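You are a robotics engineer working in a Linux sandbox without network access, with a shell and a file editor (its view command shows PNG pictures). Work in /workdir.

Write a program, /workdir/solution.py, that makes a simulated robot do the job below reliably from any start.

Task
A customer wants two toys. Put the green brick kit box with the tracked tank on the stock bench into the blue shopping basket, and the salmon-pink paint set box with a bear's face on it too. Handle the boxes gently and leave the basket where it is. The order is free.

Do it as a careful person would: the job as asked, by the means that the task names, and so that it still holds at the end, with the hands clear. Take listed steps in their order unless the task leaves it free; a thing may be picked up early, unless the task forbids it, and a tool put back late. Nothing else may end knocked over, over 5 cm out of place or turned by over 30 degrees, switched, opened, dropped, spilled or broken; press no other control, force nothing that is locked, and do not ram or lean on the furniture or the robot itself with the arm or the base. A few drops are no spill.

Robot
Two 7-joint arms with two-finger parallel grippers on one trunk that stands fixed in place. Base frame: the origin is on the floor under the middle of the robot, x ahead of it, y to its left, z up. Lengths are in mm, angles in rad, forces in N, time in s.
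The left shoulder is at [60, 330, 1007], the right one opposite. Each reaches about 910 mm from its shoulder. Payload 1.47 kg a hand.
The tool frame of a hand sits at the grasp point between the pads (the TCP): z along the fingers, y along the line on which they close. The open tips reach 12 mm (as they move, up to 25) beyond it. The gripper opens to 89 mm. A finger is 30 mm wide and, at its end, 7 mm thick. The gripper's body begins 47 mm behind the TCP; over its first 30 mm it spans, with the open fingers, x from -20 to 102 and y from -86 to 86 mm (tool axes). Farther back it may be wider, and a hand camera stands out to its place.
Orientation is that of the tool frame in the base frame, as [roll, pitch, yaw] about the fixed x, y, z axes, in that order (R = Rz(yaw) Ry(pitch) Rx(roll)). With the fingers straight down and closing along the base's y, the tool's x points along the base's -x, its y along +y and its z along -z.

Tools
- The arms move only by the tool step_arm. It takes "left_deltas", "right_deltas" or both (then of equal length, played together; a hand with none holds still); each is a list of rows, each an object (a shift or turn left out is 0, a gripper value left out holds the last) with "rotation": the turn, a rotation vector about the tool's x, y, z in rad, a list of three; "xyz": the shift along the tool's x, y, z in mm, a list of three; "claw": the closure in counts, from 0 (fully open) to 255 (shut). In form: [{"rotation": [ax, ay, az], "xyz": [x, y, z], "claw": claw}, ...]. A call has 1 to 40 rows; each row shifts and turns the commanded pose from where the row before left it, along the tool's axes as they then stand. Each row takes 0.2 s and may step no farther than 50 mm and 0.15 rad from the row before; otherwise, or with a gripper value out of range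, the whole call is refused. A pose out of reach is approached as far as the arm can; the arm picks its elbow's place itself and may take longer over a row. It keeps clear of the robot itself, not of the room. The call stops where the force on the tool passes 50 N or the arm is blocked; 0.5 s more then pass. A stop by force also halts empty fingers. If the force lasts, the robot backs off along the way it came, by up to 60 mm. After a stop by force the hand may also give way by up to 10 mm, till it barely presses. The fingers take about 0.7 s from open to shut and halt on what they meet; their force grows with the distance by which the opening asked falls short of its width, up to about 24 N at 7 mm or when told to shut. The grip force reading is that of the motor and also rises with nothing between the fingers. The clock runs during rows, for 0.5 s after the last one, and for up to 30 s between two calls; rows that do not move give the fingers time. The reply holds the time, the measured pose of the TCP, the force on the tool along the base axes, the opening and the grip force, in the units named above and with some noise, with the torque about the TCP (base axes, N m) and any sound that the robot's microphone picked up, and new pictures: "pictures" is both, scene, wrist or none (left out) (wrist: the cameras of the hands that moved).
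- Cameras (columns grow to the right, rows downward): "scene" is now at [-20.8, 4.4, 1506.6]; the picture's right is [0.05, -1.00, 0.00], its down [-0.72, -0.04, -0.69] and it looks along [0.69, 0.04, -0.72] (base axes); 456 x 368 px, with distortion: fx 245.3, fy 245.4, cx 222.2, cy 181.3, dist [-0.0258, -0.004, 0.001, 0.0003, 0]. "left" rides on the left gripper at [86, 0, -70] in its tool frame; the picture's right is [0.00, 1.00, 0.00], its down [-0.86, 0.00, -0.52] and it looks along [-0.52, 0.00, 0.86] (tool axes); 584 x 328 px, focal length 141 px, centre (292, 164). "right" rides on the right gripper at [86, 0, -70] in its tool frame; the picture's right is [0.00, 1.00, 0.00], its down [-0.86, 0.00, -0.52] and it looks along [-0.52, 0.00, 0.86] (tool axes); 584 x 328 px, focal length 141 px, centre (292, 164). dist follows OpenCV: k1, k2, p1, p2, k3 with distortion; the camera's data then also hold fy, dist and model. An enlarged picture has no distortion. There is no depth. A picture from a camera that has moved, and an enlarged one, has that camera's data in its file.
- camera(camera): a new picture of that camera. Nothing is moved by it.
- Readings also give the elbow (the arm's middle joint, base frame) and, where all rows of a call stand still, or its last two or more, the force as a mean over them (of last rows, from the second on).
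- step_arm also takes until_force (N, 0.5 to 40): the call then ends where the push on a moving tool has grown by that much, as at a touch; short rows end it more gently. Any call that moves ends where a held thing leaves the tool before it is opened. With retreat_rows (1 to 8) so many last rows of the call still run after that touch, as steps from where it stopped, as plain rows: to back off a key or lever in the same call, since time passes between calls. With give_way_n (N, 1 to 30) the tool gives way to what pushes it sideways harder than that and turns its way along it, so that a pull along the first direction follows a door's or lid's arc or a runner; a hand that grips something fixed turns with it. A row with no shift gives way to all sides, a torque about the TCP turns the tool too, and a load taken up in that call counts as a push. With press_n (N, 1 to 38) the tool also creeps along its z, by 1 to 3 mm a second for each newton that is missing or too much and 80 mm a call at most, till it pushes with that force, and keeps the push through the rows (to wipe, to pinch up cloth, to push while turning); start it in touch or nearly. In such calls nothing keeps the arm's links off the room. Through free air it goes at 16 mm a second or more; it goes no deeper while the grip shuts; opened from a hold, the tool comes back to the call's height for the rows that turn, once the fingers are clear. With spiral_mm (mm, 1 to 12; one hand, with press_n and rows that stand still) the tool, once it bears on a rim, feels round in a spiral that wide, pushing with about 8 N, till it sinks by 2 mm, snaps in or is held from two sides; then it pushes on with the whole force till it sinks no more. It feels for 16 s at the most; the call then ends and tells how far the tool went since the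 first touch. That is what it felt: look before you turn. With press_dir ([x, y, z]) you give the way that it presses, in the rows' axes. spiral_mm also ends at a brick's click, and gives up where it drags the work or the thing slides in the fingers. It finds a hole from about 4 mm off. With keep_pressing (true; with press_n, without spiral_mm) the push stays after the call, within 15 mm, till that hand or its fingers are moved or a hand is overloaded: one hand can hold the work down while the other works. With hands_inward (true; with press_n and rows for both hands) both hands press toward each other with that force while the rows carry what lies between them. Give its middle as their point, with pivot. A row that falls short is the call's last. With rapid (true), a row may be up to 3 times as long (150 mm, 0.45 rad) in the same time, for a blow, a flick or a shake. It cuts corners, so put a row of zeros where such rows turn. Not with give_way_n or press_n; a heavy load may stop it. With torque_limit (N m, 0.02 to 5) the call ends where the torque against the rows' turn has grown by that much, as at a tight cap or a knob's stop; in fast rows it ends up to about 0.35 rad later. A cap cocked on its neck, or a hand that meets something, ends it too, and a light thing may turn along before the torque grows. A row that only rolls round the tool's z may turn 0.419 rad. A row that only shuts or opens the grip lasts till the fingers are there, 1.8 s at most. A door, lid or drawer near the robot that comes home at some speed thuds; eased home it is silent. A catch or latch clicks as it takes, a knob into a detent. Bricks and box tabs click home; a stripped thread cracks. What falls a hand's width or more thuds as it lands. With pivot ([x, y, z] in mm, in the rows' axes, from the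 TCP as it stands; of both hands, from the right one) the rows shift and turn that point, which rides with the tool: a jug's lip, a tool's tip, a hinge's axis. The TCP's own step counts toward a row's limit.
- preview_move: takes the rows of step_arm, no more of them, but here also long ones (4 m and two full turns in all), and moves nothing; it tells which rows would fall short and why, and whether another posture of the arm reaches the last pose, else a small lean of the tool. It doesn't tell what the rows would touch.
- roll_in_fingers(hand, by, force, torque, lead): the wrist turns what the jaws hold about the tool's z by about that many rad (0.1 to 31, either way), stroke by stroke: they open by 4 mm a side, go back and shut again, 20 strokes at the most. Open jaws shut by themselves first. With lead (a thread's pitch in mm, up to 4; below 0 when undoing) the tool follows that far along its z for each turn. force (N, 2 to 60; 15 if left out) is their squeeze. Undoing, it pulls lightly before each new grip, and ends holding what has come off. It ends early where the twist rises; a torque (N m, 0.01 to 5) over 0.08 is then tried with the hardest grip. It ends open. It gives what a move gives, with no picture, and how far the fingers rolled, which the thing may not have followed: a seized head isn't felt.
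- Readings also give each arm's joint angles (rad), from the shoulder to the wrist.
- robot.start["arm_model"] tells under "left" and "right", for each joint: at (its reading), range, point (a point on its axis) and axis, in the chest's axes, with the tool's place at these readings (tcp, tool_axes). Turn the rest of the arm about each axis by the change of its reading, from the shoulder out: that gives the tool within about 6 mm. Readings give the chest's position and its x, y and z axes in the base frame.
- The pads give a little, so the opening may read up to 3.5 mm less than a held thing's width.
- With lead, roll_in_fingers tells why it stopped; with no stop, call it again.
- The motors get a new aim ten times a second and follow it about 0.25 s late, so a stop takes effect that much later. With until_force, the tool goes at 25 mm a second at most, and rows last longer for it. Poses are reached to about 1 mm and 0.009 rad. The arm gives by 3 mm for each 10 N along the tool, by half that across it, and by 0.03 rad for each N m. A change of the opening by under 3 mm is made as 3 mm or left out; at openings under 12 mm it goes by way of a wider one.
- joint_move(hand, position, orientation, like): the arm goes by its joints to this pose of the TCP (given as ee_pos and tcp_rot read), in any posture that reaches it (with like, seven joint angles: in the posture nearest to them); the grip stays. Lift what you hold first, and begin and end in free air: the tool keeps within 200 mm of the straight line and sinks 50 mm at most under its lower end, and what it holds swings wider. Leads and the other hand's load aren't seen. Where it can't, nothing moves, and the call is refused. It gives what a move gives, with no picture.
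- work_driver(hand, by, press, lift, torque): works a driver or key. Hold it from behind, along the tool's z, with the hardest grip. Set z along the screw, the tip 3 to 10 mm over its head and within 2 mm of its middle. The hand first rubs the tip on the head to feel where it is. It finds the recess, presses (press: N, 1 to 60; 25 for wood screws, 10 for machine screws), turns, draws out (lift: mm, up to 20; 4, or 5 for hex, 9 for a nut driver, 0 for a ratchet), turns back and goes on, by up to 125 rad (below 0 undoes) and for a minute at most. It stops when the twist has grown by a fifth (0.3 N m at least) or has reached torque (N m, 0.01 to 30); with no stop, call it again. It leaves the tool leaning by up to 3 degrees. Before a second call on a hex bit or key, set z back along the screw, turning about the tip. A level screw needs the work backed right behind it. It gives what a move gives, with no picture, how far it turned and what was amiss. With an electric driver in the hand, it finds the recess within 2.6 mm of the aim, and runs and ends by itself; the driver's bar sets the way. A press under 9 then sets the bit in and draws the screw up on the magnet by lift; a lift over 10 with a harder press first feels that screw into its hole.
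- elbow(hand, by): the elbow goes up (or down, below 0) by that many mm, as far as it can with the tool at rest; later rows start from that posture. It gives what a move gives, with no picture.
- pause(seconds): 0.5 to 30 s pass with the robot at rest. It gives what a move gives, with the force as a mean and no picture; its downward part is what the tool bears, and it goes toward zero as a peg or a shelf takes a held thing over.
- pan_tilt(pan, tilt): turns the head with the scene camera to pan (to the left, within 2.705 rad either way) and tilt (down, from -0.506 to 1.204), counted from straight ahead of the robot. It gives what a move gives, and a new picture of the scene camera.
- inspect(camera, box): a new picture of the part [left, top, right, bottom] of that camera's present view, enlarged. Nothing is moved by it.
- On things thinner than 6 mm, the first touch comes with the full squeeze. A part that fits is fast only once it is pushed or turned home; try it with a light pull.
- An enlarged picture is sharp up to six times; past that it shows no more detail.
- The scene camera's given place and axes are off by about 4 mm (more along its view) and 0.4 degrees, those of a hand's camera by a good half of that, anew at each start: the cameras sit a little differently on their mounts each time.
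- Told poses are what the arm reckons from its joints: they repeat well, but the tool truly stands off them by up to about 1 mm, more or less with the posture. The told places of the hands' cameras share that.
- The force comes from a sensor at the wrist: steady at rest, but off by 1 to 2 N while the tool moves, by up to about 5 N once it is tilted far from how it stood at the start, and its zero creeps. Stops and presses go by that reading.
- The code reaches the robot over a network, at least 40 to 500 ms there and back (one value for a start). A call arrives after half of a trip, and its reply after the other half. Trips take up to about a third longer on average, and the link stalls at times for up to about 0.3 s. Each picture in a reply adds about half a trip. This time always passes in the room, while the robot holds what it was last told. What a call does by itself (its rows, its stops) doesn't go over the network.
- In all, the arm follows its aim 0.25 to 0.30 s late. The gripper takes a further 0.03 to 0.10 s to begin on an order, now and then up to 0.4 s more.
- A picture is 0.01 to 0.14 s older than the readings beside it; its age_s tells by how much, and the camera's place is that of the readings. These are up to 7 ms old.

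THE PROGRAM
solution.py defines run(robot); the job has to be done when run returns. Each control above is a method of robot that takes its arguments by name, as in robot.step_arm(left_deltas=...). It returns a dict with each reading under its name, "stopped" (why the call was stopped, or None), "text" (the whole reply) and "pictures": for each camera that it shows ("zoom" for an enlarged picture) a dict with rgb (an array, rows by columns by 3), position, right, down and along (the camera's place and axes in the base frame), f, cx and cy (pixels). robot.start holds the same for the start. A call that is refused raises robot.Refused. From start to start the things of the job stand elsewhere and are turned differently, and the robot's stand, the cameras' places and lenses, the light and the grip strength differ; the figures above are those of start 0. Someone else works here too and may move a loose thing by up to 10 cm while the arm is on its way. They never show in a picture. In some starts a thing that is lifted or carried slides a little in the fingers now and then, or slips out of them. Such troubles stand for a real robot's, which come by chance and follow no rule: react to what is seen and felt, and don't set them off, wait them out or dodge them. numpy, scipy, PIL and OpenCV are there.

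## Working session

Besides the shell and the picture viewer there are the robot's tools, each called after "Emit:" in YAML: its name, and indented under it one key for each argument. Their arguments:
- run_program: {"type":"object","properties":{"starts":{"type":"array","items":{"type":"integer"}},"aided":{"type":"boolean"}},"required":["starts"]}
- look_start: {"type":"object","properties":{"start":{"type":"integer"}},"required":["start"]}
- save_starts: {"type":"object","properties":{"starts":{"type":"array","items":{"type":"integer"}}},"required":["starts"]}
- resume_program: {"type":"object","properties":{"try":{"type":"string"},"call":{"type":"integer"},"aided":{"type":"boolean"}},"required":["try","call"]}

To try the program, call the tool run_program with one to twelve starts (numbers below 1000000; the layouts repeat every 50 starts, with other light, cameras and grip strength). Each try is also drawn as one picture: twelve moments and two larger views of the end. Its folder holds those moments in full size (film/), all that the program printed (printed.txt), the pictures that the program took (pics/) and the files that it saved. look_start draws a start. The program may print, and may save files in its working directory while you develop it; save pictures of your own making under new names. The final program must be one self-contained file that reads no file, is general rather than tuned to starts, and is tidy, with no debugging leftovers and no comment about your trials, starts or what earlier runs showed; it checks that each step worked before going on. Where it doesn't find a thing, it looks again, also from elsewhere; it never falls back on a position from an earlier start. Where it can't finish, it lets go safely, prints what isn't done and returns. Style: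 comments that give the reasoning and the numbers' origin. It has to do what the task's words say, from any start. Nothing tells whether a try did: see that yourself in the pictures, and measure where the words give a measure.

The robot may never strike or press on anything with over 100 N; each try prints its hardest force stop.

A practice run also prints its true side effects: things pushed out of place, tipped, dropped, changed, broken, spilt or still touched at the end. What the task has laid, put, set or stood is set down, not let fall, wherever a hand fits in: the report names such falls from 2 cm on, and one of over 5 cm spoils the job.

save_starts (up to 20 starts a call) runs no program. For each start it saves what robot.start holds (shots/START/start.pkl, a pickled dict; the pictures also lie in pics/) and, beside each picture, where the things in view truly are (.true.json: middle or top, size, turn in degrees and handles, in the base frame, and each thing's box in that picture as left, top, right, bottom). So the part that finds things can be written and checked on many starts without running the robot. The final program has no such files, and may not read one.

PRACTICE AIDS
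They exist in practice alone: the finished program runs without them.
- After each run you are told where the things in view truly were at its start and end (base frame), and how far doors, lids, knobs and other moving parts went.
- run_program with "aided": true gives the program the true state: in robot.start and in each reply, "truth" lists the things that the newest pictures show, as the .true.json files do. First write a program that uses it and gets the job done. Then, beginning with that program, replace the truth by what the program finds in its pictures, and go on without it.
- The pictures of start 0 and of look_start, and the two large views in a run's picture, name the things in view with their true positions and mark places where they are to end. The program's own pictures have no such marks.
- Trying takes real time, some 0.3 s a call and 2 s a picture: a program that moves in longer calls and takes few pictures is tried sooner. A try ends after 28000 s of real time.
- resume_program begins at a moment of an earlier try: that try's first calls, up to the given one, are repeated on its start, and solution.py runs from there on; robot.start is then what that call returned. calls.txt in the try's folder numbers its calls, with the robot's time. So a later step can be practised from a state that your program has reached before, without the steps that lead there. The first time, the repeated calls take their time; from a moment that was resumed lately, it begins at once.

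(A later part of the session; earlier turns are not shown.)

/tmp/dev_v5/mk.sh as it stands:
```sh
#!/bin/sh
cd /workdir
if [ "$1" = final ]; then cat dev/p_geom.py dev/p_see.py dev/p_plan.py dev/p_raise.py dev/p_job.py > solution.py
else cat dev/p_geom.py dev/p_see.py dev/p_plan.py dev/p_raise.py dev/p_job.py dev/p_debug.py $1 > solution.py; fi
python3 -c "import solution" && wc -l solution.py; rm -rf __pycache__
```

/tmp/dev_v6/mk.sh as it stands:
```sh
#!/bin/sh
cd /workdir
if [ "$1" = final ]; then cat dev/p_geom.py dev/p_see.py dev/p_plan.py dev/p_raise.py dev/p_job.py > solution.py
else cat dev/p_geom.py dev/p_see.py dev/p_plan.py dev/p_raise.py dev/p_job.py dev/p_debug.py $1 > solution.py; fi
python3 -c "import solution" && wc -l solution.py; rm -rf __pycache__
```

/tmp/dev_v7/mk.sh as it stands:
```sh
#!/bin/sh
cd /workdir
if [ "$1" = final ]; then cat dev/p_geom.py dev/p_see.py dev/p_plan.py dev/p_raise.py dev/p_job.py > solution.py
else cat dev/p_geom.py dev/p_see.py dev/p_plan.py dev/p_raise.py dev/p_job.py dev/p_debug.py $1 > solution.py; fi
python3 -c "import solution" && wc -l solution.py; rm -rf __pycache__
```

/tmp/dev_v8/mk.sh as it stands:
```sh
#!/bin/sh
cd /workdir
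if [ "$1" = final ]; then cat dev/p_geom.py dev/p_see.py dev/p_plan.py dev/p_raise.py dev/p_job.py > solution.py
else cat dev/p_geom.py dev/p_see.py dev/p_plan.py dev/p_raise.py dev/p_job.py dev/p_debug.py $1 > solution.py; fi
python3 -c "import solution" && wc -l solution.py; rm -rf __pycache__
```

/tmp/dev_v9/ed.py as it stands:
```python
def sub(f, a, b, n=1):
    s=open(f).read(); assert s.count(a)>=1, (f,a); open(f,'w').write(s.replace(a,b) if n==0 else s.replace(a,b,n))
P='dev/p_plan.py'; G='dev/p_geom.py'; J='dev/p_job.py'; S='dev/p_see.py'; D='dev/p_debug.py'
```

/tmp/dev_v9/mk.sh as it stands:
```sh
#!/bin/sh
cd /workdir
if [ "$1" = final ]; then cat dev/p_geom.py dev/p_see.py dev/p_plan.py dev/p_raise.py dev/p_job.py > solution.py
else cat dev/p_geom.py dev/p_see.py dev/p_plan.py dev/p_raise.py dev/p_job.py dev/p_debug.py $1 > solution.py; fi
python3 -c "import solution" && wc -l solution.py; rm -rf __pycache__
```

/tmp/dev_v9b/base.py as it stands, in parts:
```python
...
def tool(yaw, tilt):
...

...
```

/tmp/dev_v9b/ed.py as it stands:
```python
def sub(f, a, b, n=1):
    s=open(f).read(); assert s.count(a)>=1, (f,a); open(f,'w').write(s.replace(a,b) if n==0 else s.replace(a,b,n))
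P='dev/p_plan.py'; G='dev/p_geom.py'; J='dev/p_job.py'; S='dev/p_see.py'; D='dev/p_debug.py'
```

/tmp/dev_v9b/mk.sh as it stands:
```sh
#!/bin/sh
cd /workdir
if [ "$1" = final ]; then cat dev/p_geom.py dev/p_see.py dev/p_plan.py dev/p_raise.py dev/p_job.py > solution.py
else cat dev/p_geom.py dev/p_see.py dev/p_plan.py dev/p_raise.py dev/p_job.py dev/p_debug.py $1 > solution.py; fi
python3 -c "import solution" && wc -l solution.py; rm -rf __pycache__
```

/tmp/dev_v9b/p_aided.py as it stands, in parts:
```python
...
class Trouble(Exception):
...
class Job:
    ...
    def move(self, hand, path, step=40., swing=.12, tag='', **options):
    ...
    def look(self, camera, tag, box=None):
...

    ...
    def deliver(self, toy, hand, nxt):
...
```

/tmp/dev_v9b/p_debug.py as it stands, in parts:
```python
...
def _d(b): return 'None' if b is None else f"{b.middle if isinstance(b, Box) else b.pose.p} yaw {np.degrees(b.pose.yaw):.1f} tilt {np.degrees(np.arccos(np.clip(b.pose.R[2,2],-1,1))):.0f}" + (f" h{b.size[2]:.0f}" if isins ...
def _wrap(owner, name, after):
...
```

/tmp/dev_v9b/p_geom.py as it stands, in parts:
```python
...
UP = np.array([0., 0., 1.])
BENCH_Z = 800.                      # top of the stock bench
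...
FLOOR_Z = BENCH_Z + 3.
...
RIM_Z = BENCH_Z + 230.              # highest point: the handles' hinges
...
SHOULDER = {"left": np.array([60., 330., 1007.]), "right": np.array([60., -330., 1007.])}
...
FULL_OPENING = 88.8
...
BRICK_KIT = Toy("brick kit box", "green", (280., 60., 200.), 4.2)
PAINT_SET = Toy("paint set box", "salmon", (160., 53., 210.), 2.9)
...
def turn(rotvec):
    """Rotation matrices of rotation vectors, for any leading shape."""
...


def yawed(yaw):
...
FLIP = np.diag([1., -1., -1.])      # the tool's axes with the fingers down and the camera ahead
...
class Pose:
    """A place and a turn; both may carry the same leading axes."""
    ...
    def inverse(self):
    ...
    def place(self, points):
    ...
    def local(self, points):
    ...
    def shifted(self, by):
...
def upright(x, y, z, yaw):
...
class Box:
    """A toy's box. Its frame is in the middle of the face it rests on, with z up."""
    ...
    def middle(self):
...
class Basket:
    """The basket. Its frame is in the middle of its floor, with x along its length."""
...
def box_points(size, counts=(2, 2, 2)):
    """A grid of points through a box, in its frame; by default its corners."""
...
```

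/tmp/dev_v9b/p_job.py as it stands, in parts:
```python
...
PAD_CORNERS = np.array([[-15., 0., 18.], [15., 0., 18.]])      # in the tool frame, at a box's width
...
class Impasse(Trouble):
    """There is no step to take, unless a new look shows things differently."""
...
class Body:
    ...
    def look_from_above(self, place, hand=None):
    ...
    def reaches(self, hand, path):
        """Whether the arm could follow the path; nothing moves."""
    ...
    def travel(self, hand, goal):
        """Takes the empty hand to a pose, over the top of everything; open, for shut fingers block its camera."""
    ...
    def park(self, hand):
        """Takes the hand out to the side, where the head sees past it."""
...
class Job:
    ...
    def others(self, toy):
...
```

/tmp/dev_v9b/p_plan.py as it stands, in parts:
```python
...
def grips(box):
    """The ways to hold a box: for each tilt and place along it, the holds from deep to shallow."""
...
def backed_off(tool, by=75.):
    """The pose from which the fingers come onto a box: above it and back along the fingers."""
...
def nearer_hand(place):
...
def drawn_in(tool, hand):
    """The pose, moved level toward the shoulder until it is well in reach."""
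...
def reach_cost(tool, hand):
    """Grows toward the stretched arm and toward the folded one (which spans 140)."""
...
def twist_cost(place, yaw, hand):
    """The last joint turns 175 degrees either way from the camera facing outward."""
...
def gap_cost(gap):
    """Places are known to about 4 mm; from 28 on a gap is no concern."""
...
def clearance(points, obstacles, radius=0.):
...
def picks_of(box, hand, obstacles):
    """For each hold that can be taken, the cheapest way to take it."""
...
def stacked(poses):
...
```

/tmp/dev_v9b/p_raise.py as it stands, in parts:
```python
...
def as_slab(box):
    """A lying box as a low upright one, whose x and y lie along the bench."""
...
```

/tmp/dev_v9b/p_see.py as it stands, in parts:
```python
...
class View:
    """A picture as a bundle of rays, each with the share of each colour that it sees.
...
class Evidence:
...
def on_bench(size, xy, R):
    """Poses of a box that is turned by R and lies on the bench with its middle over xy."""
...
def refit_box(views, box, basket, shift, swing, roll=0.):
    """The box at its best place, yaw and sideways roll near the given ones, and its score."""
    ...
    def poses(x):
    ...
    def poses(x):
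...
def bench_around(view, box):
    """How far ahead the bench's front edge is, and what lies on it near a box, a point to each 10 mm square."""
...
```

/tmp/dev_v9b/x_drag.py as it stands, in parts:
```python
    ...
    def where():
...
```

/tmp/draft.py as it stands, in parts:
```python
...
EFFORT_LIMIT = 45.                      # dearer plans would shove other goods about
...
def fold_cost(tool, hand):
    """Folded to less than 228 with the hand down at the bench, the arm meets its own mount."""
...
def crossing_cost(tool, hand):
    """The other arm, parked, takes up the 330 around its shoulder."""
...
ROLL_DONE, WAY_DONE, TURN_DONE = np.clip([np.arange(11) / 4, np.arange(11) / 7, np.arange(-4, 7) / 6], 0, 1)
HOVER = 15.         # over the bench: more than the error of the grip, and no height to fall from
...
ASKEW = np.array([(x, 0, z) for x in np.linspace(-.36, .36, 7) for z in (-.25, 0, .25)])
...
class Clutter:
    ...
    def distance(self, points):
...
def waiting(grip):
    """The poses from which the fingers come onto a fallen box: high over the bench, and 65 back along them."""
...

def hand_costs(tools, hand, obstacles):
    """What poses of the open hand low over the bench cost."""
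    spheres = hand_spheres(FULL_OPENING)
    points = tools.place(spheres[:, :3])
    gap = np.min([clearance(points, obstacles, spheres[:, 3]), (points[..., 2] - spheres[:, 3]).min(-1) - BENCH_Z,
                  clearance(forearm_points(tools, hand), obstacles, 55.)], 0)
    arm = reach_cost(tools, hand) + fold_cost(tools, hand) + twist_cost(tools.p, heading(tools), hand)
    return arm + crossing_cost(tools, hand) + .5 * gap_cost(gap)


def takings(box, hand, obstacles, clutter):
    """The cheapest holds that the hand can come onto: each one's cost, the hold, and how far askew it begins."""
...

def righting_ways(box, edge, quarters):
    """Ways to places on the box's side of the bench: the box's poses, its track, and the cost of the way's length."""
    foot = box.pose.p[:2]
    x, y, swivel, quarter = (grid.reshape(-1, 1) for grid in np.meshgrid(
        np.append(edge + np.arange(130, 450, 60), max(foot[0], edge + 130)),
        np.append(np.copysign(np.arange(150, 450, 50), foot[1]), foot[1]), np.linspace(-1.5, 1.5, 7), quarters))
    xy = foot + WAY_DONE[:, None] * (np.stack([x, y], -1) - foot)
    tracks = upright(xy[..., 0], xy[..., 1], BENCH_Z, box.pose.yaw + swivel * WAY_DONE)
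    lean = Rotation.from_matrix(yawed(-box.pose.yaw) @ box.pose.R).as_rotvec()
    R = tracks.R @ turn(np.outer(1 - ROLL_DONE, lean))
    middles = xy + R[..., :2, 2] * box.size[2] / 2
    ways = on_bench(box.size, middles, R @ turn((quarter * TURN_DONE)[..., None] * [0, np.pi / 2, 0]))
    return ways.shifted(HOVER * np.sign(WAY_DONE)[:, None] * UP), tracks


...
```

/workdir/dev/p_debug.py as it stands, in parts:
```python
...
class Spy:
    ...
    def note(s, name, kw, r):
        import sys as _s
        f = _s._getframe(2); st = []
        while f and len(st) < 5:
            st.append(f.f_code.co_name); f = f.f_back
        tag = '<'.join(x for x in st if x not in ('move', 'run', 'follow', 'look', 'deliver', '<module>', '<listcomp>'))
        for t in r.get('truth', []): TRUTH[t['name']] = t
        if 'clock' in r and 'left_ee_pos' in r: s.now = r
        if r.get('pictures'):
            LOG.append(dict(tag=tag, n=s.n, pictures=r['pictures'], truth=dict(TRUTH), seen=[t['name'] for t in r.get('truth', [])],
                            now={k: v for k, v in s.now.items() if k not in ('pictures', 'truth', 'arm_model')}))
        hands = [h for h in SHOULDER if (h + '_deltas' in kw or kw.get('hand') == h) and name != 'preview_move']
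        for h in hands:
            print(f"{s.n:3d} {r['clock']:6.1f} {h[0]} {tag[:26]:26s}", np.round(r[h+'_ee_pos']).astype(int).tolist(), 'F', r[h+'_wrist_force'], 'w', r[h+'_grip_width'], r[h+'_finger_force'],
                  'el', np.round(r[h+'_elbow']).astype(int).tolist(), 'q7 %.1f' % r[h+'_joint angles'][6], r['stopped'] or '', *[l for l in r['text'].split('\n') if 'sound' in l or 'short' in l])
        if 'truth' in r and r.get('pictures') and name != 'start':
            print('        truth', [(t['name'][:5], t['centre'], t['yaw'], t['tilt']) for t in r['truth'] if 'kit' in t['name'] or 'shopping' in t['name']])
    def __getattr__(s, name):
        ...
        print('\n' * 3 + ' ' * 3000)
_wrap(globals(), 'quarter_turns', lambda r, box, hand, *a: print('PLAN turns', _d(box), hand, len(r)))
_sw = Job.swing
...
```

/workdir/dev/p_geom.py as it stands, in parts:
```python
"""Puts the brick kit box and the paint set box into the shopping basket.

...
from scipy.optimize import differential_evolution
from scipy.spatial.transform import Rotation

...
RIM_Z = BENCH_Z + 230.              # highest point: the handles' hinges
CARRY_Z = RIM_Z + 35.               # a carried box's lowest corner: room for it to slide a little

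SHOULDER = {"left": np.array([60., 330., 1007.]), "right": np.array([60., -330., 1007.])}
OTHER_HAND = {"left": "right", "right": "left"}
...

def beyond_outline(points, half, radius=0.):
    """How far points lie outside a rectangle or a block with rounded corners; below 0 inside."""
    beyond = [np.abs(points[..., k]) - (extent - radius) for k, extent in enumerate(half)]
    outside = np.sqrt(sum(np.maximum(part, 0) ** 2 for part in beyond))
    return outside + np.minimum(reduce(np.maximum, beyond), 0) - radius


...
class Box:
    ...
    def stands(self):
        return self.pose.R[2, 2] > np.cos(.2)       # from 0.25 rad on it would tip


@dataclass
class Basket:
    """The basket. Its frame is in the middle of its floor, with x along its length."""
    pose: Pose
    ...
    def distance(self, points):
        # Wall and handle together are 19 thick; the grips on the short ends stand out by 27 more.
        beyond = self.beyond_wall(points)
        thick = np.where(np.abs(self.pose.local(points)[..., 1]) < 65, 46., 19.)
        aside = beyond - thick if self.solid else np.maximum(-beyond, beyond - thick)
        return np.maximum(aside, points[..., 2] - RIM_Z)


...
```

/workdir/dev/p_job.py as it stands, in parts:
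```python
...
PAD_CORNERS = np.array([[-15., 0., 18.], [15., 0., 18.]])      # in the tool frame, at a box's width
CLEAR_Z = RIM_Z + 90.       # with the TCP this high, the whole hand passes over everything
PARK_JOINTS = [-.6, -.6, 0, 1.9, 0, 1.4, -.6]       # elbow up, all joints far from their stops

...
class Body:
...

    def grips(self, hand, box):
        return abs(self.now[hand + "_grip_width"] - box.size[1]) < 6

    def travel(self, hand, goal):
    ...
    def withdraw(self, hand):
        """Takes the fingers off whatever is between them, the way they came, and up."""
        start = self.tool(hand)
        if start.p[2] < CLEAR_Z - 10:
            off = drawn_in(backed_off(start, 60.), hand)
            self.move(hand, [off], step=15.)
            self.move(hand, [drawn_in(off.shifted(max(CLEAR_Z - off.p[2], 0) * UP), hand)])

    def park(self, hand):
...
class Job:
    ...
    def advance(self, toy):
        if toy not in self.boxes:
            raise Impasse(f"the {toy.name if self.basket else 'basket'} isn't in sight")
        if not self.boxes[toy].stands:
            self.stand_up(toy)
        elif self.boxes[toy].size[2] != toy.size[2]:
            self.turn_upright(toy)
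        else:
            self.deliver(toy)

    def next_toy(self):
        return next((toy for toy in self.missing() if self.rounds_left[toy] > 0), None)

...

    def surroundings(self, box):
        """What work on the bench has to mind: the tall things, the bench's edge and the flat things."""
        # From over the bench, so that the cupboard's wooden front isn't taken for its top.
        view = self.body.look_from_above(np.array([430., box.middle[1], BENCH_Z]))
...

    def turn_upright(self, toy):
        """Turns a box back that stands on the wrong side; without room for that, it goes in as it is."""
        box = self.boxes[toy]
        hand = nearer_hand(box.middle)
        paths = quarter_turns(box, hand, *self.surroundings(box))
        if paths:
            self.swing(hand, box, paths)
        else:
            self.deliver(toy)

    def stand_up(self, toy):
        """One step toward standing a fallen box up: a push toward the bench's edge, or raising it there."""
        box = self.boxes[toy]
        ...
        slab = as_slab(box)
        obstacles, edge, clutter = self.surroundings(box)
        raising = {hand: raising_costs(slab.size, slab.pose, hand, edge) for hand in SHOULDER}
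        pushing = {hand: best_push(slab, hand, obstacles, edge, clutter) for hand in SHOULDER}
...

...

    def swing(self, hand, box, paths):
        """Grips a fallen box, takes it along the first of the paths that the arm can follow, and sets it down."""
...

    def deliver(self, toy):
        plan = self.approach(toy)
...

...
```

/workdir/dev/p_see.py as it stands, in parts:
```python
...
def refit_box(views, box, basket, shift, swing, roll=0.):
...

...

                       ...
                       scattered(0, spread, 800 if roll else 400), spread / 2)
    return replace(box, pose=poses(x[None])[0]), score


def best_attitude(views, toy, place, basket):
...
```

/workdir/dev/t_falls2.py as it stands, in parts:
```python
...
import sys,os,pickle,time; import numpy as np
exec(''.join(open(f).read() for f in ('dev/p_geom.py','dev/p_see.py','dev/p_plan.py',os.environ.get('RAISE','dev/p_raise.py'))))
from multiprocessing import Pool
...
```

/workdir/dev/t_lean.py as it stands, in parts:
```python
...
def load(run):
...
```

```bash
cd /workdir && python3 - <<'E'
exec(open('dev/ed.py').read())
s=open('/tmp/draft.py').read()
i=s.index('def righting_ways')
s=s[:i]+'''def righting_ways(box, edge):
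    """Ways to places on the box's side of the bench: its poses, its track, and whether it ends on the wrong side."""
    foot, wrong = box.pose.p[:2], box.size[2] != box.toy.size[2]
    x, y, swivel, quarters = (grid.reshape(-1, 1) for grid in np.meshgrid(
        np.append(edge + np.arange(130, 450, 60), max(foot[0], edge + 130)),
        np.append(np.copysign(np.arange(150, 450, 50), foot[1]), foot[1]),
        np.linspace(-1.5, 1.5, 7), [-1, 0, 1] if wrong else [0]))
    xy = foot + WAY_DONE[:, None] * (np.stack([x, y], -1) - foot)
    tracks = upright(xy[..., 0], xy[..., 1], BENCH_Z, box.pose.yaw + swivel * WAY_DONE)
    lean = Rotation.from_matrix(yawed(-box.pose.yaw) @ box.pose.R).as_rotvec()
    R = tracks.R @ turn(np.outer(1 - ROLL_DONE, lean))
    turned = R @ turn(np.multiply.outer(quarters * TURN_DONE, [0, np.pi / 2, 0]))
    ways = on_bench(box.size, xy + R[..., :2, 2] * box.size[2] / 2, turned)
    return ways.shifted(np.outer(WAY_DONE > 0, HOVER * UP)), tracks, wrong & (quarters[:, 0] == 0)


def rightings(box, hand, obstacles, edge, clutter):
    """The few cheapest ways to stand a box free, each with another hold, as the tool's poses from the grip on."""
    ways, tracks, unturned = righting_ways(box, edge)
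    gaps = clearance(ways.place(box_points(box.size, (5, 2, 4))), obstacles)
    base = gap_cost(gaps[:, 1:].min(1) + np.maximum(14 - gaps[:, 0], 0)) + gap_cost(gaps[:, -1] / 2 - 6)
    # What a leaning box rests on is hidden under it, away from its foot.
    under = box.pose.place(box_points(box.size, (15, 1, 11)))
    things = np.concatenate([clutter, under[np.abs(tracks[0, 0].local(under)[:, 1]) > box.size[1] + 10]])
    swept = beyond_outline(tracks[:, 1:].inverse().place(things), [box.size.max() / 2 + 20, box.size[1]]) < 0
    base += .5 * swept.any(1).sum(1) + np.linalg.norm(tracks.p[:, -1] - tracks.p[:, 0], axis=1) / 100
    # A leaning box may leave its quarter turn for the next step.
    base += np.where(unturned, np.inf if box.stands else 15, 0)
    ways, base, choices = ways[base < EFFORT_LIMIT], base[base < EFFORT_LIMIT], []
    for cost, hold, askew in takings(box, hand, obstacles, clutter) if len(ways) else []:
        tools = ways @ hold @ Pose(np.zeros(3), turn(np.outer(1 - ROLL_DONE, askew)))
        # Held far from its middle, the box sags; and a hand that ends level has its arm down at the bench.
        sag = np.linalg.norm((tools.p - ways.place(UP[None] * box.size / 2)[..., 0, :])[:, -1, :2], axis=1)
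        costs = cost + base + (sag * box.toy.weight / 250) ** 2 + 6 * (1 + tools.R[:, -1, 2, 2])
        chosen = np.argsort(costs + arm_costs(tools, hand).max(1))[:100]
        costs = costs[chosen] + hand_costs(tools[chosen, 1:], hand, obstacles).max(1)
        choices.append((costs.min(), tools[chosen[costs.argmin()]]))
    return [path for cost, path in sorted(choices, key=lambda choice: choice[0])[:8] if cost < EFFORT_LIMIT]
'''
s=s.replace('''def hand_costs(tools, hand, obstacles):''','''def arm_costs(tools, hand):
    twist = twist_cost(tools.p, heading(tools), hand)
    return reach_cost(tools, hand) + fold_cost(tools, hand) + crossing_cost(tools, hand) + twist


def hand_costs(tools, hand, obstacles):''').replace('''    arm = reach_cost(tools, hand) + fold_cost(tools, hand) + twist_cost(tools.p, heading(tools), hand)
    return arm + crossing_cost(tools, hand) + .5 * gap_cost(gap)''','''    return arm_costs(tools, hand) + .5 * gap_cost(gap)''')
open('dev/p_raise.py','w').write(s)
sub(G,'from scipy.spatial.transform','from scipy.spatial import KDTree\nfrom scipy.spatial.transform')
sub(G,'''def beyond_outline(''','''def heading(tool):
    """The tool's yaw once its fingers are swung straight down by the shortest way."""
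    x, fingers = tool.R[..., 0], tool.R[..., 2]
    level = x + fingers * x[..., 2:] / np.maximum(1 - fingers[..., 2:], 1e-6)
    return np.arctan2(level[..., 1], level[..., 0])


def beyond_outline(''')
sub(G,'''        aside = beyond - thick if self.solid else np.maximum(-beyond, beyond - thick)
''','''        # They reach 40 down from the rim; below that there is only the wall.
        outside = np.minimum(np.maximum(beyond - thick, RIM_Z - 40 - points[..., 2]), beyond - 5)
        aside = outside if self.solid else np.maximum(-beyond, beyond - thick)
''')
sub(G,'''        return self.pose.R[2, 2] > np.cos(.2)       # from 0.25 rad on it would tip
''','''        return self.pose.R[2, 2] > np.cos(.2)       # from 0.25 rad on it would tip

    @property
    def lies(self):
        return abs(self.pose.R[2, 1]) > np.cos(.14)     # on a blister pack it slopes by more
''')
sub(S,'''    return replace(box, pose=poses(x[None])[0]), score

''','''    fit = replace(box, pose=poses(x[None])[0])
    # Rolled past flat, it rests on what was its top.
    return fit if fit.pose.R[2, 2] >= 0 else replace(box, pose=fit.pose @ Pose(UP * box.size, FLIP)), score

''')
E
cat > /tmp/a.py <<'E'
exec(open('/workdir/dev/t_lean.py').read())
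import time
def state(run):
    L=load(run); views=[View(p) for _,_,p,_ in L]; T=L[-1][3]['truth']
    k=T['shopping basket']; return views,Basket(upright(*k['centre'][:2],FLOOR_Z,np.radians(k['yaw']))),T
def show(box,paths):
    for r in paths:
        h=box.pose.inverse()@r[0]
        print('   grip',r.p[0].round(),'f',r.R[0,:,2].round(2)*100,'x',r.R[0,:,0].round(2)*100,'hold',h.p.round(),'askew',np.degrees(np.arcsin(h.R[1,[2,0]])).round(),'end',r.p[-1].round(),'f',r.R[-1,:,2].round(2)*100)
for run,toy,flip,xy,yaw,roll in (('060',PAINT_SET,-1,[694,195],0,29),('061',BRICK_KIT,1,[566,-426],22,76),('061',BRICK_KIT,1,[563,-426],21,66),('062',BRICK_KIT,1,[688,-491],-2,73)):
    views,basket,T=state(run); s=np.array(toy.size)[::flip]
    box=Box(toy,s,on_bench(s,np.array(xy,float),yawed(np.radians(yaw))@turn([np.radians(roll),0,0])))
    edge,cl=bench_around(views[-1],box); hand=nearer_hand(box.middle); ob=[replace(basket,solid=True)]
    t=time.time(); tk=takings(box,hand,ob,cl); t1=time.time()-t
    ps=rightings(box,hand,ob,edge,cl)
    print(run,edge,len(cl),'wall gap %.1f'%ob[0].distance(box.corners).min(),'takings',len(tk),np.array([c for c,_,_ in tk[:8]]),'%.1f %.1f s'%(t1,time.time()-t-t1)); show(box,ps[:5])
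E
OMP_NUM_THREADS=1 python3 /tmp/a.py
```

```text
060 295.0 2214 wall gap 1.1 takings 3 [7.2 7.4 7.8] 0.6 3.5 s
   grip [607. 210. 857.] f [ 90. -19. -38.] x [ 26. -47.  84.] hold [-87.   0.  50.] askew [-21.   0.] end [ 649.  375. 1007.] f [-14.  22. -97.]
061 297.0 1810 wall gap 105.1 takings 12 [2.5 2.9 4.2 5.  5.1 5.4 6.7 6.9] 0.3 1.3 s
   grip [ 539. -521.  873.] f [ 16.  93. -32.] x [ 98. -13.  12.] hold [-61.  -0. 180.] askew [-7. -0.] end [ 473. -373.  995.] f [ 46.  19. -87.]
   grip [ 595. -498.  873.] f [ 17.  89. -43.] x [ 98. -13.  12.] hold [  0.  -0. 180.] askew [-14.  -0.] end [ 530. -350.  995.] f [ 46.  19. -87.]
   grip [ 482. -544.  873.] f [ 16.  93. -32.] x [ 98. -13.  12.] hold [-122.   -0.  180.] askew [-7. -0.] end [ 434. -396.  995.] f [ 46.  19. -87.]
   grip [ 652. -475.  873.] f [ 20.  88. -43.] x [94. -4. 35.] hold [ 61.  -0. 180.] askew [-14.  14.] end [ 586. -327.  995.] f [ 46.  19. -87.]
   grip [ 482. -544.  873.] f [ -7.  83. -56.] x [99. 13.  6.] hold [-122.   -0.  180.] askew [-21.   0.] end [ 417. -396.  995.] f [ 24.  10. -97.]
061 297.0 1795 wall gap 107.8 takings 16 [0.  0.3 0.8 1.1 1.6 1.7 2.  2.7] 0.3 0.9 s
   grip [ 532. -516.  901.] f [ 18.  92. -35.] x [ 97. -12.  20.] hold [-61.   0. 180.] askew [ 0. -0.] end [ 473. -372.  995.] f [ 47.  18. -87.]
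   grip [ 589. -494.  901.] f [ 20.  87. -46.] x [ 97. -12.  20.] hold [  0.   0. 180.] askew [-7. -0.] end [ 530. -350.  995.] f [ 47.  18. -87.]
   grip [ 646. -472.  901.] f [ 20.  87. -46.] x [ 97. -12.  20.] hold [ 61.   0. 180.] askew [-7. -0.] end [ 587. -328.  995.] f [ 47.  18. -87.]
   grip [ 532. -516.  901.] f [ -4.  80. -60.] x [99. 13. 11.] hold [-61.   0. 180.] askew [-14.   0.] end [ 473. -372.  995.] f [ 24.   9. -97.]
   grip [ 475. -538.  901.] f [ 18.  92. -35.] x [ 97. -12.  20.] hold [-122.    0.  180.] askew [ 0. -0.] end [ 433. -394.  995.] f [ 47.  18. -87.]
062 351.0 760 wall gap 247.4 takings 17 [0.8 1.  1.3 2.3 2.8 3.4 4.2 5.4] 0.3 0.6 s
   grip [ 624. -565.  881.] f [ 52.  77. -37.] x [ 85. -51.  15.] hold [-61.   0. 180.] askew [-7. -0.] end [ 630. -393.  995.] f [ 50.  -2. -87.]
   grip [ 685. -567.  881.] f [ 51.  72. -47.] x [ 85. -51.  15.] hold [  0.   0. 180.] askew [-14.  -0.] end [ 691. -395.  995.] f [ 50.  -2. -87.]
   grip [ 563. -563.  881.] f [ 29.  87. -39.] x [ 96. -28.   8.] hold [-122.   -0.  180.] askew [-7. -0.] end [ 569. -391.  995.] f [ 26.  -1. -97.]
   grip [ 563. -563.  881.] f [ 52.  77. -37.] x [ 85. -51.  15.] hold [-122.   -0.  180.] askew [-7. -0.] end [ 569. -391.  995.] f [ 50.  -2. -87.]
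   grip [ 563. -563.  881.] f [ 72.  61. -32.] x [ 68. -70.  21.] hold [-122.   -0.  180.] askew [-7. -0.] end [ 569. -391.  995.] f [ 71.  -2. -71.]
```

```bash
cd /workdir && python3 - <<'E'
exec(open('dev/ed.py').read())
R='dev/p_raise.py'
sub(R,'''    return aside.shifted(np.maximum(RIM_Z + 30 - aside.p[..., 2:], 0) * UP), aside
''','''    return aside.shifted((CLEAR_Z - aside.p[..., 2:]) * UP), aside
''')
sub(R,'''def hand_costs(tools, hand, obstacles):
    """What poses of the open hand low over the bench cost."""''','''def room_costs(tools, hand, obstacles):
    """What its nearness to the bench and to the obstacles costs the open hand."""''')
sub(R,"    return arm_costs(tools, hand) + .5 * gap_cost(gap)","    return .5 * gap_cost(gap)")
sub(R,'''    tools = stacked([grip, Pose((grip.p + aside.p) / 2, grip.R), aside, Pose((aside.p + above.p) / 2, grip.R), above])
''','''    tools = Pose(np.concatenate([np.linspace(grip.p, aside.p, 3), np.linspace(aside.p, above.p, 5)[1:]]), grip.R)
''')
sub(R,'''    costs = hand_costs(tools, hand, obstacles).max(0) + 25 * (ASKEW ** 2).sum(1)
''','''    costs = arm_costs(grip, hand) + room_costs(tools, hand, obstacles).max(0) + 25 * (ASKEW ** 2).sum(1)
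''')
sub(R,'''        chosen = np.argsort(costs + arm_costs(tools, hand).max(1))[:100]
        costs = costs[chosen] + hand_costs(tools[chosen, 1:], hand, obstacles).max(1)
''','''        costs += arm_costs(tools, hand).max(1)
        chosen = np.argsort(costs)[:100]
        costs = costs[chosen] + room_costs(tools[chosen, 1:], hand, obstacles).max(1)
''')
sub(J,'''CLEAR_Z = RIM_Z + 90.       # with the TCP this high, the whole hand passes over everything
''','')
sub(G,'''room for it to slide a little
''','''room for it to slide a little
CLEAR_Z = RIM_Z + 90.               # with the TCP this high, the whole hand passes over everything
''')
sub(J,'''    def grips(self, hand, box):
        return abs(self.now[hand + "_grip_width"] - box.size[1]) < 6
''','''    def grips(self, hand, box, spare=6.):
        return -6 < self.now[hand + "_grip_width"] - box.size[1] < spare
''')
s=open(J).read()
a=s.index('        if not self.boxes[toy].stands:\n            self.stand_up'); b=s.index('    def next_toy')
s=s[:a]+'''        box = self.boxes[toy]
        obstacles = [self.basket] + self.others(toy)
        if box.lies:
            self.stand_up(toy)
        elif box.stands and box.size[2] == toy.size[2] and any(picks_of(box, hand, obstacles) for hand in SHOULDER):
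            self.deliver(toy)
        else:
            self.set_right(toy)

'''+s[b:]
a=s.index('    def surroundings'); b=s.index('        raising = {hand')
s=s[:a]+'''    def look_at_bench(self, box):
        """From over the bench, so that the cupboard's wooden front isn't taken for its top."""
        return self.body.look_from_above(np.array([430., box.middle[1], BENCH_Z]))

    def surroundings(self, view, box):
        """What work on the bench has to mind: the tall things, the bench's edge and the flat things."""
        return [replace(self.basket, solid=True)] + self.others(box.toy), *bench_around(view, box)

    def set_right(self, toy):
        """Stands a box free and on its proper side; without room for that, one that stands goes in as it is."""
        box = self.boxes[toy]
        hand, view = nearer_hand(box.middle), self.look_at_bench(box)
        paths = rightings(box, hand, *self.surroundings(view, box))
        if paths and not box.stands:
            # From above, its lean may be mistaken by 10 degrees; so the hand also looks from beside it.
            next(self.beside(hand, paths))
            box, _ = refit_box([view, self.body.look(hand)], box, self.basket, 20., .1, .2)
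            self.body.rise(hand)
            paths = rightings(box, hand, *self.surroundings(view, box))
        if paths:
            self.swing(hand, box, paths)
        elif box.stands:
            self.deliver(toy)
        else:
            raise Impasse(f"the {toy.name} leans where the fingers don't get round it")

    def stand_up(self, toy):
        """One step toward standing a fallen box up: a push toward the bench's edge, or raising it there."""
        box = self.boxes[toy]
        slab = as_slab(box)
        obstacles, edge, clutter = self.surroundings(self.look_at_bench(box), box)
'''+s[b:]
a=s.index('    def swing(self'); b=s.index('    def deliver(self')
s=s[:a]+'''    def beside(self, hand, paths):
        """Yields the paths that the arm can follow, each with the open hand brought beside its grip."""
        body = self.body
        for path in paths:
            above, aside = waiting(path[0])
            if body.travel(hand, drawn_in(above, hand)) and body.reaches(hand, [aside, *path]):
                if body.move(hand, [aside], until_force=4):
                    yield path
                    body.move(hand, [aside], step=15.)
                body.rise(hand)
            else:
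                body.park(hand)
        raise Impasse("the fingers don't get round the fallen box")

    def swing(self, hand, box, paths):
        """Grips a fallen box, takes it along the first of the paths that works, and sets it down."""
        body = self.body
        for path in self.beside(hand, paths):
            body.move(hand, [path[0]], until_force=4)
            if np.linalg.norm(body.tool(hand).p - path.p[0]) < 8:
                break
        body.fingers(hand, 0.)
        # The stop allows for the box's weight and for the 5 N by which a tilted wrist's reading may be off.
        gently = {"step": 15., "swing": .06, "until_force": 15}
        # Askew, the fingers stay up to 20 wider until the box can turn between them.
        raised = body.grips(hand, box, 20.) and body.move(hand, list(path[1:]), **gently)
        if raised:
            body.move(hand, [path[-1].shifted(-35 * UP)], until_force=6)
        elif body.grips(hand, box, 20.):
            behind = np.linalg.norm(path.place(PAD_CORNERS) - body.tool(hand).place(PAD_CORNERS), axis=(1, 2)).argmin()
            body.move(hand, list(path[:max(behind, 1)][::-1]), **gently)
        body.fingers(hand, FULL_OPENING)
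        if not raised:
            body.move(hand, [waiting(body.tool(hand))[1]], step=15.)
            body.rise(hand)
            raise Trouble("the fallen box didn't come up")

'''+s[b:]
open(J,'w').write(s)
sub(J,'''            off = drawn_in(backed_off(start, 60.), hand)
            self.move(hand, [off], step=15.)
            self.move(hand, [drawn_in(off.shifted(max(CLEAR_Z - off.p[2], 0) * UP), hand)])
''','''            self.move(hand, [drawn_in(backed_off(start, 60.), hand)], step=15.)
            self.rise(hand)

    def rise(self, hand):
        start = self.tool(hand)
        self.move(hand, [drawn_in(start.shifted(max(CLEAR_Z - start.p[2], 0) * UP), hand)])
''')
sub(D,"_wrap(globals(), 'quarter_turns', lambda r, box, hand, *a: print('PLAN turns', _d(box), hand, len(r)))","_wrap(globals(), 'rightings', lambda r, box, hand, *a: print('PLAN rightings', _d(box), hand, len(r)))")
sub(D,"[(t['name'][:5], t['centre'], t['yaw'], t['tilt']) for t in r['truth'] if 'kit' in t['name'] or 'shopping' in t['name']]","[(t['name'][:5], t['centre'], t['yaw'], t['tilt'], t.get('foot_top_z', [0, 0])[1]) for t in r['truth'] if 'kit' in t['name'] or 'shopping' in t['name']]")
E
cat > dev/x_res.py <<'E'

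# practice only: a resumed try has no start pictures
_job_run = _run
def _run(robot):
    robot.start = dict(robot.start, pictures={})
    _job_run(robot)
E
OMP_NUM_THREADS=1 python3 /tmp/a.py | grep -v "^   grip"; dev/mk.sh dev/x_res.py
```

```text
060 295.0 2214 wall gap 1.1 takings 2 [4.8 5.6] 0.4 3.9 s
061 297.0 1810 wall gap 105.1 takings 22 [2.2 2.5 2.9 3.2 3.4 4.2 5.1 5.1] 0.4 1.7 s
061 297.0 1795 wall gap 107.8 takings 28 [0.  0.1 0.1 0.2 0.5 0.8 0.9 1. ] 0.3 1.2 s
062 351.0 760 wall gap 247.4 takings 20 [0.8 0.8 1.3 1.7 2.3 2.8 3.4 3.6] 0.3 0.8 s
1571 solution.py
```

Emit:
resume_program:
  try: "059_start1039"
  call: 91
  aided: true

```text
start 1039: the program ran to its end; ended at 692 s after 47 calls; force stops 0; side effects: craft pink on the floor; picture: runs/064_start1039/film.png
truly, at the start (base frame, mm): brick kit box middle [469.0, -261.0, 900.0], turned -177.0 degrees; shopping basket middle [650.0, 0.0, 908.0], turned 0.0 degrees; craft kit box middle [508.0, 235.0, 905.0], turned -156.0 degrees; left basket handle middle [484.0, 0.0, 1021.0], turned to -0.0 degrees (shut 0.0, open 97.0)
truly, at the end (base frame, mm): brick kit box middle [647.0, -38.0, 903.0], turned -179.0 degrees; shopping basket middle [650.0, 0.0, 908.0], turned 0.0 degrees; craft kit box middle [138.0, 1301.0, 80.0], turned 58.0 degrees
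truly, parts that move: left basket handle turns from 0 (shut) to 97 (open) degrees: -0 at the start, -0 to -0 on the way, -0 at the end; right basket handle turns from 0 (shut) to 97 (open) degrees: -0 at the start, -0 to -0 on the way, -0 at the end
```

Emit:
resume_program:
  try: "053_start1008"
  call: 19
  aided: true

```text
start 1008: the program ran to its end; ended at 544 s after 91 calls; force stops 0; side effects: kit tank on the floor; kit tank was dropped, not set down; picture: runs/065_start1008/film.png
truly, at the start (base frame, mm): brick kit box middle [480.0, -346.0, 900.0], turned 25.0 degrees; shopping basket middle [650.0, -50.0, 908.0], turned 0.0 degrees; craft kit box middle [604.0, 418.0, 905.0], turned -30.0 degrees; left basket handle middle [484.0, -50.0, 1021.0], turned to -0.0 degrees (shut 0.0, open 97.0)
truly, at the end (base frame, mm): brick kit box middle [179.0, -733.0, 30.0], turned -121.0 degrees; shopping basket middle [650.0, -50.0, 908.0], turned 0.0 degrees; craft kit box middle [596.0, -32.0, 908.0], turned -31.0 degrees
truly, parts that move: left basket handle turns from 0 (shut) to 97 (open) degrees: -0 at the start, -0 to -0 on the way, -0 at the end; right basket handle turns from 0 (shut) to 97 (open) degrees: -0 at the start, -0 to -0 on the way, -0 at the end; top bench drawer unit drawer slides from 0 (shut) to 475 (open) mm: 0 at the start, 0 to 0 on the way, 0 at the end
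```

Emit:
resume_program:
  try: "057_start1025"
  call: 60
  aided: true

```text
start 1025: the program ran to its end; ended at 630 s after 74 calls; force stops 0; side effects: kit tank on the floor; kit tank was dropped, not set down; picture: runs/066_start1025/film.png
truly, at the start (base frame, mm): brick kit box middle [875.0, -382.0, 900.0], turned -10.0 degrees; shopping basket middle [728.0, 18.0, 908.0], turned 169.0 degrees; craft kit box middle [569.0, 363.0, 905.0], turned 76.0 degrees; right basket handle middle [565.0, 48.0, 1021.0], turned to -0.0 degrees (shut 0.0, open 97.0)
truly, at the end (base frame, mm): brick kit box middle [311.0, -573.0, 143.0], turned -88.0 degrees; shopping basket middle [728.0, 18.0, 908.0], turned 169.0 degrees; craft kit box middle [679.0, 55.0, 908.0], turned -11.0 degrees
truly, parts that move: right basket handle turns from 0 (shut) to 97 (open) degrees: -0 at the start, -0 to -0 on the way, -0 at the end; left basket handle turns from 0 (shut) to 97 (open) degrees: -0 at the start, -0 to -0 on the way, -0 at the end; top bench drawer unit drawer slides from 0 (shut) to 475 (open) mm: 0 at the start, 0 to 0 on the way, 0 at the end
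```

```bash
cd /workdir && cat > dev/lg2.sh <<'E'
#!/bin/bash
# log from the first righting on
for d in $(ls -dv runs/$1*); do echo "== $d"; sed -n '/PLAN rightings/,$p' $d/printed.txt | grep -v "handles\|agree" | sed -E "s/ el \[[^]]*\]//; s/\('shopp'[^)]*\),? ?//; s/; the commanded pose is now the measured one//; s/ +/ /g" | cut -c1-190 | head -${2:-26}; done
E
chmod +x dev/lg2.sh; dev/lg2.sh 064 22; dev/lg2.sh 065 24; dev/lg2.sh 066 24
```

```text
== runs/064_start1039
== runs/065_start1008
== runs/066_start1025
```

```bash
cd /workdir && for r in 064 065 066; do echo "== $r"; grep -v "handles" runs/$r*/printed.txt | sed -E "s/ el \[[^]]*\]//; s/\('shopp'[^)]*\),? ?//; s/; the commanded pose is now the measured one//; s/ +/ /g" | cut -c1-170 | head -16; grep -c . runs/$r*/printed.txt; done; ls runs/064*/pics | head -8
```

```text
== 064
 1 391.7 l park<park_both<survey<w [331, 520, 1270] F [-0.2, -0.5, -1.9] w 52.5 24.1 q7 -0.6 
 truth [('brick', [647.0, -38.0, 903.0], -179.0, 0, 1003.0), ('craft', [364.0, 520.0, 1193.0], -180.0, 22, 1321.0)]
 3 398.2 r travel<look_from_above<sur [614, -22, 1230] F [-0.6, 0.4, 0.2] w 88.8 0.0 q7 0.1 
 truth [('brick', [647.0, -38.0, 903.0], -179.0, 0, 1003.0), ('craft', [364.0, 520.0, 1193.0], -180.0, 22, 1321.0)]
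 agree 0.95 green 2v [645.5 -37.4 900. ] yaw 0.9 tilt 0 h200
 5 432.5 r travel<look_from_above<sur [350, -347, 1231] F [-0.9, 0.9, 0.1] w 88.8 0.1 q7 -0.2 
 truth [('brick', [647.0, -38.0, 903.0], -179.0, 0, 1003.0), ('craft', [364.0, 520.0, 1193.0], -180.0, 22, 1321.0)]
 7 437.0 r travel<look_from_above<sur [749, -349, 1230] F [-0.7, 0.5, 0.0] w 88.8 0.1 q7 0.1 
 truth [('brick', [647.0, -38.0, 903.0], -179.0, 0, 1003.0), ('craft', [364.0, 520.0, 1193.0], -180.0, 22, 1321.0)]
 9 439.2 r park<look_from_above<surve [329, -520, 1269] F [-1.0, 0.6, 0.3] w 88.8 0.1 q7 -0.6 
 10 441.3 l fingers<travel<look_from_a [330, 521, 1270] F [0.2, -0.4, 0.8] w 88.8 0.1 q7 -0.6 
 11 443.4 l travel<look_from_above<sur [350, 346, 1231] F [0.0, -0.1, 0.5] w 88.8 0.0 q7 -0.3 
 truth [('brick', [647.0, -38.0, 903.0], -179.0, 0, 1003.0), ('craft', [138.0, 1301.0, 80.0], 58.0, 90, 160.0)]
 13 447.2 l travel<look_from_above<sur [750, 350, 1232] F [-0.1, -0.4, 0.7] w 88.8 0.1 q7 0.2 
 truth [('brick', [647.0, -38.0, 903.0], -179.0, 0, 1003.0), ('craft', [138.0, 1301.0, 80.0], 58.0, 90, 160.0)]
 agree 0.22 salmon 6v [1132.3 669.7 881.7] yaw -66.0 tilt 32 h160
71
== 065
 1 53.2 r park<park_both<survey<w [331, -519, 1270] F [-0.1, 0.4, -4.5] w 59.2 27.4 q7 -0.6 
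 truth [('brick', [324.0, -519.0, 1177.0], 0.0, 4, 1286.0), ('craft', [604.0, 418.0, 905.0], -30.0, 0, 1010.0)]
 3 56.9 r fingers<travel<look_from_a [330, -520, 1270] F [-0.2, 0.2, -0.4] w 88.8 0.1 q7 -0.6 
 4 61.5 r travel<look_from_above<sur [601, -70, 1229] F [-0.3, 0.0, -0.3] w 88.8 0.0 q7 -0.0 
 truth [('brick', [179.0, -733.0, 30.0], -121.0, 90, 60.0), ('craft', [604.0, 418.0, 905.0], -30.0, 0, 1010.0)]
 agree 0.49 green 2v [ 629.9 -795.6 940. ] yaw 10.5 tilt 0 h280
 agree 0.32 green 2v [ 569.5 -799. 900. ] yaw 15.0 tilt 0 h200
 agree 0.81 salmon 2v [605.4 419.4 905. ] yaw -27.9 tilt 0 h210
 6 96.0 r travel<look_from_above<sur [591, -765, 1230] F [-0.2, 0.5, -0.1] w 88.8 0.1 q7 0.0 
 truth [('brick', [179.0, -733.0, 30.0], -121.0, 90, 60.0), ('craft', [604.0, 418.0, 905.0], -30.0, 0, 1010.0)]
 8 130.5 r travel<look_from_above<sur [352, -346, 1230] F [0.0, 0.3, -0.4] w 88.8 0.0 q7 -0.3 
 truth [('brick', [179.0, -733.0, 30.0], -121.0, 90, 60.0), ('craft', [604.0, 418.0, 905.0], -30.0, 0, 1010.0)]
 10 134.1 r travel<look_from_above<sur [750, -347, 1231] F [-0.1, 0.2, -0.3] w 88.8 0.1 q7 0.2 
 truth [('brick', [179.0, -733.0, 30.0], -121.0, 90, 60.0), ('craft', [604.0, 418.0, 905.0], -30.0, 0, 1010.0)]
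 12 136.8 r park<look_from_above<surve [331, -520, 1271] F [0.1, 0.1, -0.4] w 88.8 0.0 q7 -0.6 
 13 138.8 l travel<look_from_above<sur [350, 347, 1230] F [0.3, -0.1, 0.1] w 88.8 0.2 q7 -0.3 
138
== 066
 1 199.8 r park<park_both<survey<w [330, -520, 1270] F [0.1, -0.1, -4.7] w 59.1 26.8 q7 -0.6 
 truth [('brick', [299.0, -520.0, 1182.0], 0.0, 21, 1325.0), ('craft', [569.0, 363.0, 905.0], 76.0, 0, 1010.0)]
 3 203.5 r fingers<travel<look_from_a [330, -520, 1270] F [-0.4, 0.0, -0.1] w 88.8 0.0 q7 -0.6 
 4 208.0 r travel<look_from_above<sur [694, 2, 1230] F [-0.1, -0.4, 0.2] w 88.8 0.2 q7 0.2 
 truth [('brick', [311.0, -573.0, 143.0], -88.0, 90, 286.0), ('craft', [569.0, 363.0, 905.0], 76.0, 0, 1010.0)]
 agree 0.77 green 2v [ 606.8 -799.7 940. ] yaw 15.8 tilt 0 h280
 agree 0.74 salmon 2v [569.8 364.7 905. ] yaw 76.1 tilt 0 h210
 6 234.1 r travel<look_from_above<sur [571, -769, 1232] F [-0.3, -0.3, -0.9] w 88.8 0.0 q7 0.0 
 truth [('brick', [311.0, -573.0, 143.0], -88.0, 90, 286.0), ('craft', [569.0, 363.0, 905.0], 76.0, 0, 1010.0)]
 agree 0.32 green 3v [ 610.1 -784.3 940. ] yaw 16.0 tilt 0 h280
 8 267.4 r travel<look_from_above<sur [350, -347, 1229] F [0.0, -0.4, -1.0] w 88.8 0.1 q7 -0.3 
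 truth [('brick', [311.0, -573.0, 143.0], -88.0, 90, 286.0), ('craft', [569.0, 363.0, 905.0], 76.0, 0, 1010.0)]
 10 271.0 r travel<look_from_above<sur [750, -348, 1230] F [-0.2, 0.0, -0.5] w 88.8 0.0 q7 0.1 
 truth [('brick', [311.0, -573.0, 143.0], -88.0, 90, 286.0), ('craft', [569.0, 363.0, 905.0], 76.0, 0, 1010.0)]
 12 273.9 r park<look_from_above<surve [331, -519, 1270] F [-0.2, -0.1, -0.5] w 88.8 0.0 q7 -0.6 
 13 275.9 l travel<look_from_above<sur [350, 347, 1229] F [-0.1, 0.5, -0.3] w 88.8 0.1 q7 -0.3 
112
116_scene.json
116_scene.png
118_right.json
118_right.png
121_right.json
121_right.png
123_right.json
123_right.png
```

```bash
cd /workdir && cat > dev/x_res.py <<'E'

# practice only: a resumed try has no start pictures
_job_run = _run
def _run(robot):
    if any(45 < robot.start[h + '_grip_width'] < 66 and robot.start[h + '_finger_force'] > 10 for h in SHOULDER):
        print('Not done: resumed with a box in the hand'); return
    robot.start = dict(robot.start, pictures={})
    _job_run(robot)
E
dev/mk.sh dev/x_res.py
```

```text
1573 solution.py
```

Emit:
resume_program:
  try: "059_start1039"
  call: 93
  aided: true

```text
start 1039: the program ran to its end; ended at 392 s after 0 calls; force stops 0; side effects: craft pink is still touched; picture: runs/067_start1039/film.png
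truly, at the start (base frame, mm): brick kit box middle [469.0, -261.0, 900.0], turned -177.0 degrees; shopping basket middle [650.0, 0.0, 908.0], turned 0.0 degrees; craft kit box middle [508.0, 235.0, 905.0], turned -156.0 degrees; left basket handle middle [484.0, 0.0, 1021.0], turned to -0.0 degrees (shut 0.0, open 97.0)
truly, at the end (base frame, mm): brick kit box middle [647.0, -38.0, 903.0], turned -179.0 degrees; shopping basket middle [650.0, 0.0, 908.0], turned 0.0 degrees; craft kit box middle [362.0, 521.0, 1188.0], turned -180.0 degrees
truly, parts that move: left basket handle turns from 0 (shut) to 97 (open) degrees: -0 at the start, -0 to -0 on the way, -0 at the end; right basket handle turns from 0 (shut) to 97 (open) degrees: -0 at the start, -0 to -0 on the way, -0 at the end
```

Emit:
resume_program:
  try: "053_start1008"
  call: 21
  aided: true

```text
start 1008: the program ran to its end; ended at 54 s after 0 calls; force stops 0; side effects: kit tank is still touched; picture: runs/068_start1008/film.png
truly, at the start (base frame, mm): brick kit box middle [480.0, -346.0, 900.0], turned 25.0 degrees; shopping basket middle [650.0, -50.0, 908.0], turned 0.0 degrees; craft kit box middle [604.0, 418.0, 905.0], turned -30.0 degrees; left basket handle middle [484.0, -50.0, 1021.0], turned to -0.0 degrees (shut 0.0, open 97.0)
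truly, at the end (base frame, mm): brick kit box middle [325.0, -519.0, 1181.0], turned 0.0 degrees; shopping basket middle [650.0, -50.0, 908.0], turned 0.0 degrees; craft kit box middle [604.0, 418.0, 905.0], turned -30.0 degrees
truly, parts that move: left basket handle turns from 0 (shut) to 97 (open) degrees: -0 at the start, -0 to -0 on the way, -0 at the end; right basket handle turns from 0 (shut) to 97 (open) degrees: -0 at the start, -0 to -0 on the way, -0 at the end
```

Emit:
resume_program:
  try: "057_start1025"
  call: 62
  aided: true

```text
start 1025: the program ran to its end; ended at 395 s after 59 calls; force stops 0; side effects: none; picture: runs/069_start1025/film.png
truly, at the start (base frame, mm): brick kit box middle [875.0, -382.0, 900.0], turned -10.0 degrees; shopping basket middle [728.0, 18.0, 908.0], turned 169.0 degrees; craft kit box middle [569.0, 363.0, 905.0], turned 76.0 degrees; right basket handle middle [565.0, 48.0, 1021.0], turned to -0.0 degrees (shut 0.0, open 97.0)
truly, at the end (base frame, mm): brick kit box middle [716.0, -13.0, 903.0], turned -3.0 degrees; shopping basket middle [728.0, 18.0, 908.0], turned 169.0 degrees; craft kit box middle [676.0, 82.0, 908.0], turned -11.0 degrees
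truly, parts that move: right basket handle turns from 0 (shut) to 97 (open) degrees: -0 at the start, -0 to -0 on the way, -0 at the end; left basket handle turns from 0 (shut) to 97 (open) degrees: -0 at the start, -0 to -0 on the way, -0 at the end; top bench drawer unit drawer slides from 0 (shut) to 475 (open) mm: 0 at the start, 0 to 0 on the way, 0 at the end
```

```bash
cd /workdir && head -8 runs/069*/printed.txt | cut -c1-200; dev/lg2.sh 069 28
```

```text
        truth [('brick', [718.0, -291.0, 900.0], -10.0, 0, 1000.0), ('shopp', [728.0, 18.0, 908.0], 169.0, 0, 1016.0), ('craft', [569.0, 363.0, 905.0], 76.0, 0, 1010.0)]
        handles 402/639 [739.6  24.4 803. ] yaw -10.2 tilt 0
  2  202.1 r fingers<travel<look_from_a [330, -520, 1270] F [0.0, -0.2, -0.4] w 88.8 0.1 el [-43, -280, 1282] q7 -0.6 
  3  207.3 r travel<look_from_above<sur [697, 0, 1227] F [-0.1, 0.0, -0.2] w 88.8 0.1 el [232, -284, 1246] q7 0.2 
        truth [('brick', [718.0, -291.0, 900.0], -10.0, 0, 1000.0), ('shopp', [728.0, 18.0, 908.0], 169.0, 0, 1016.0), ('craft', [569.0, 363.0, 905.0], 76.0, 0, 1010.0)]
        handles 734/855 [725.6  21.2 803. ] yaw -10.5 tilt 0
        agree 0.69 green 2v [ 714.2 -284.1  900. ] yaw -10.0 tilt 0 h200
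        agree 0.74 salmon 2v [571.  365.2 905. ] yaw 75.7 tilt 0 h210
== runs/069_start1025
```

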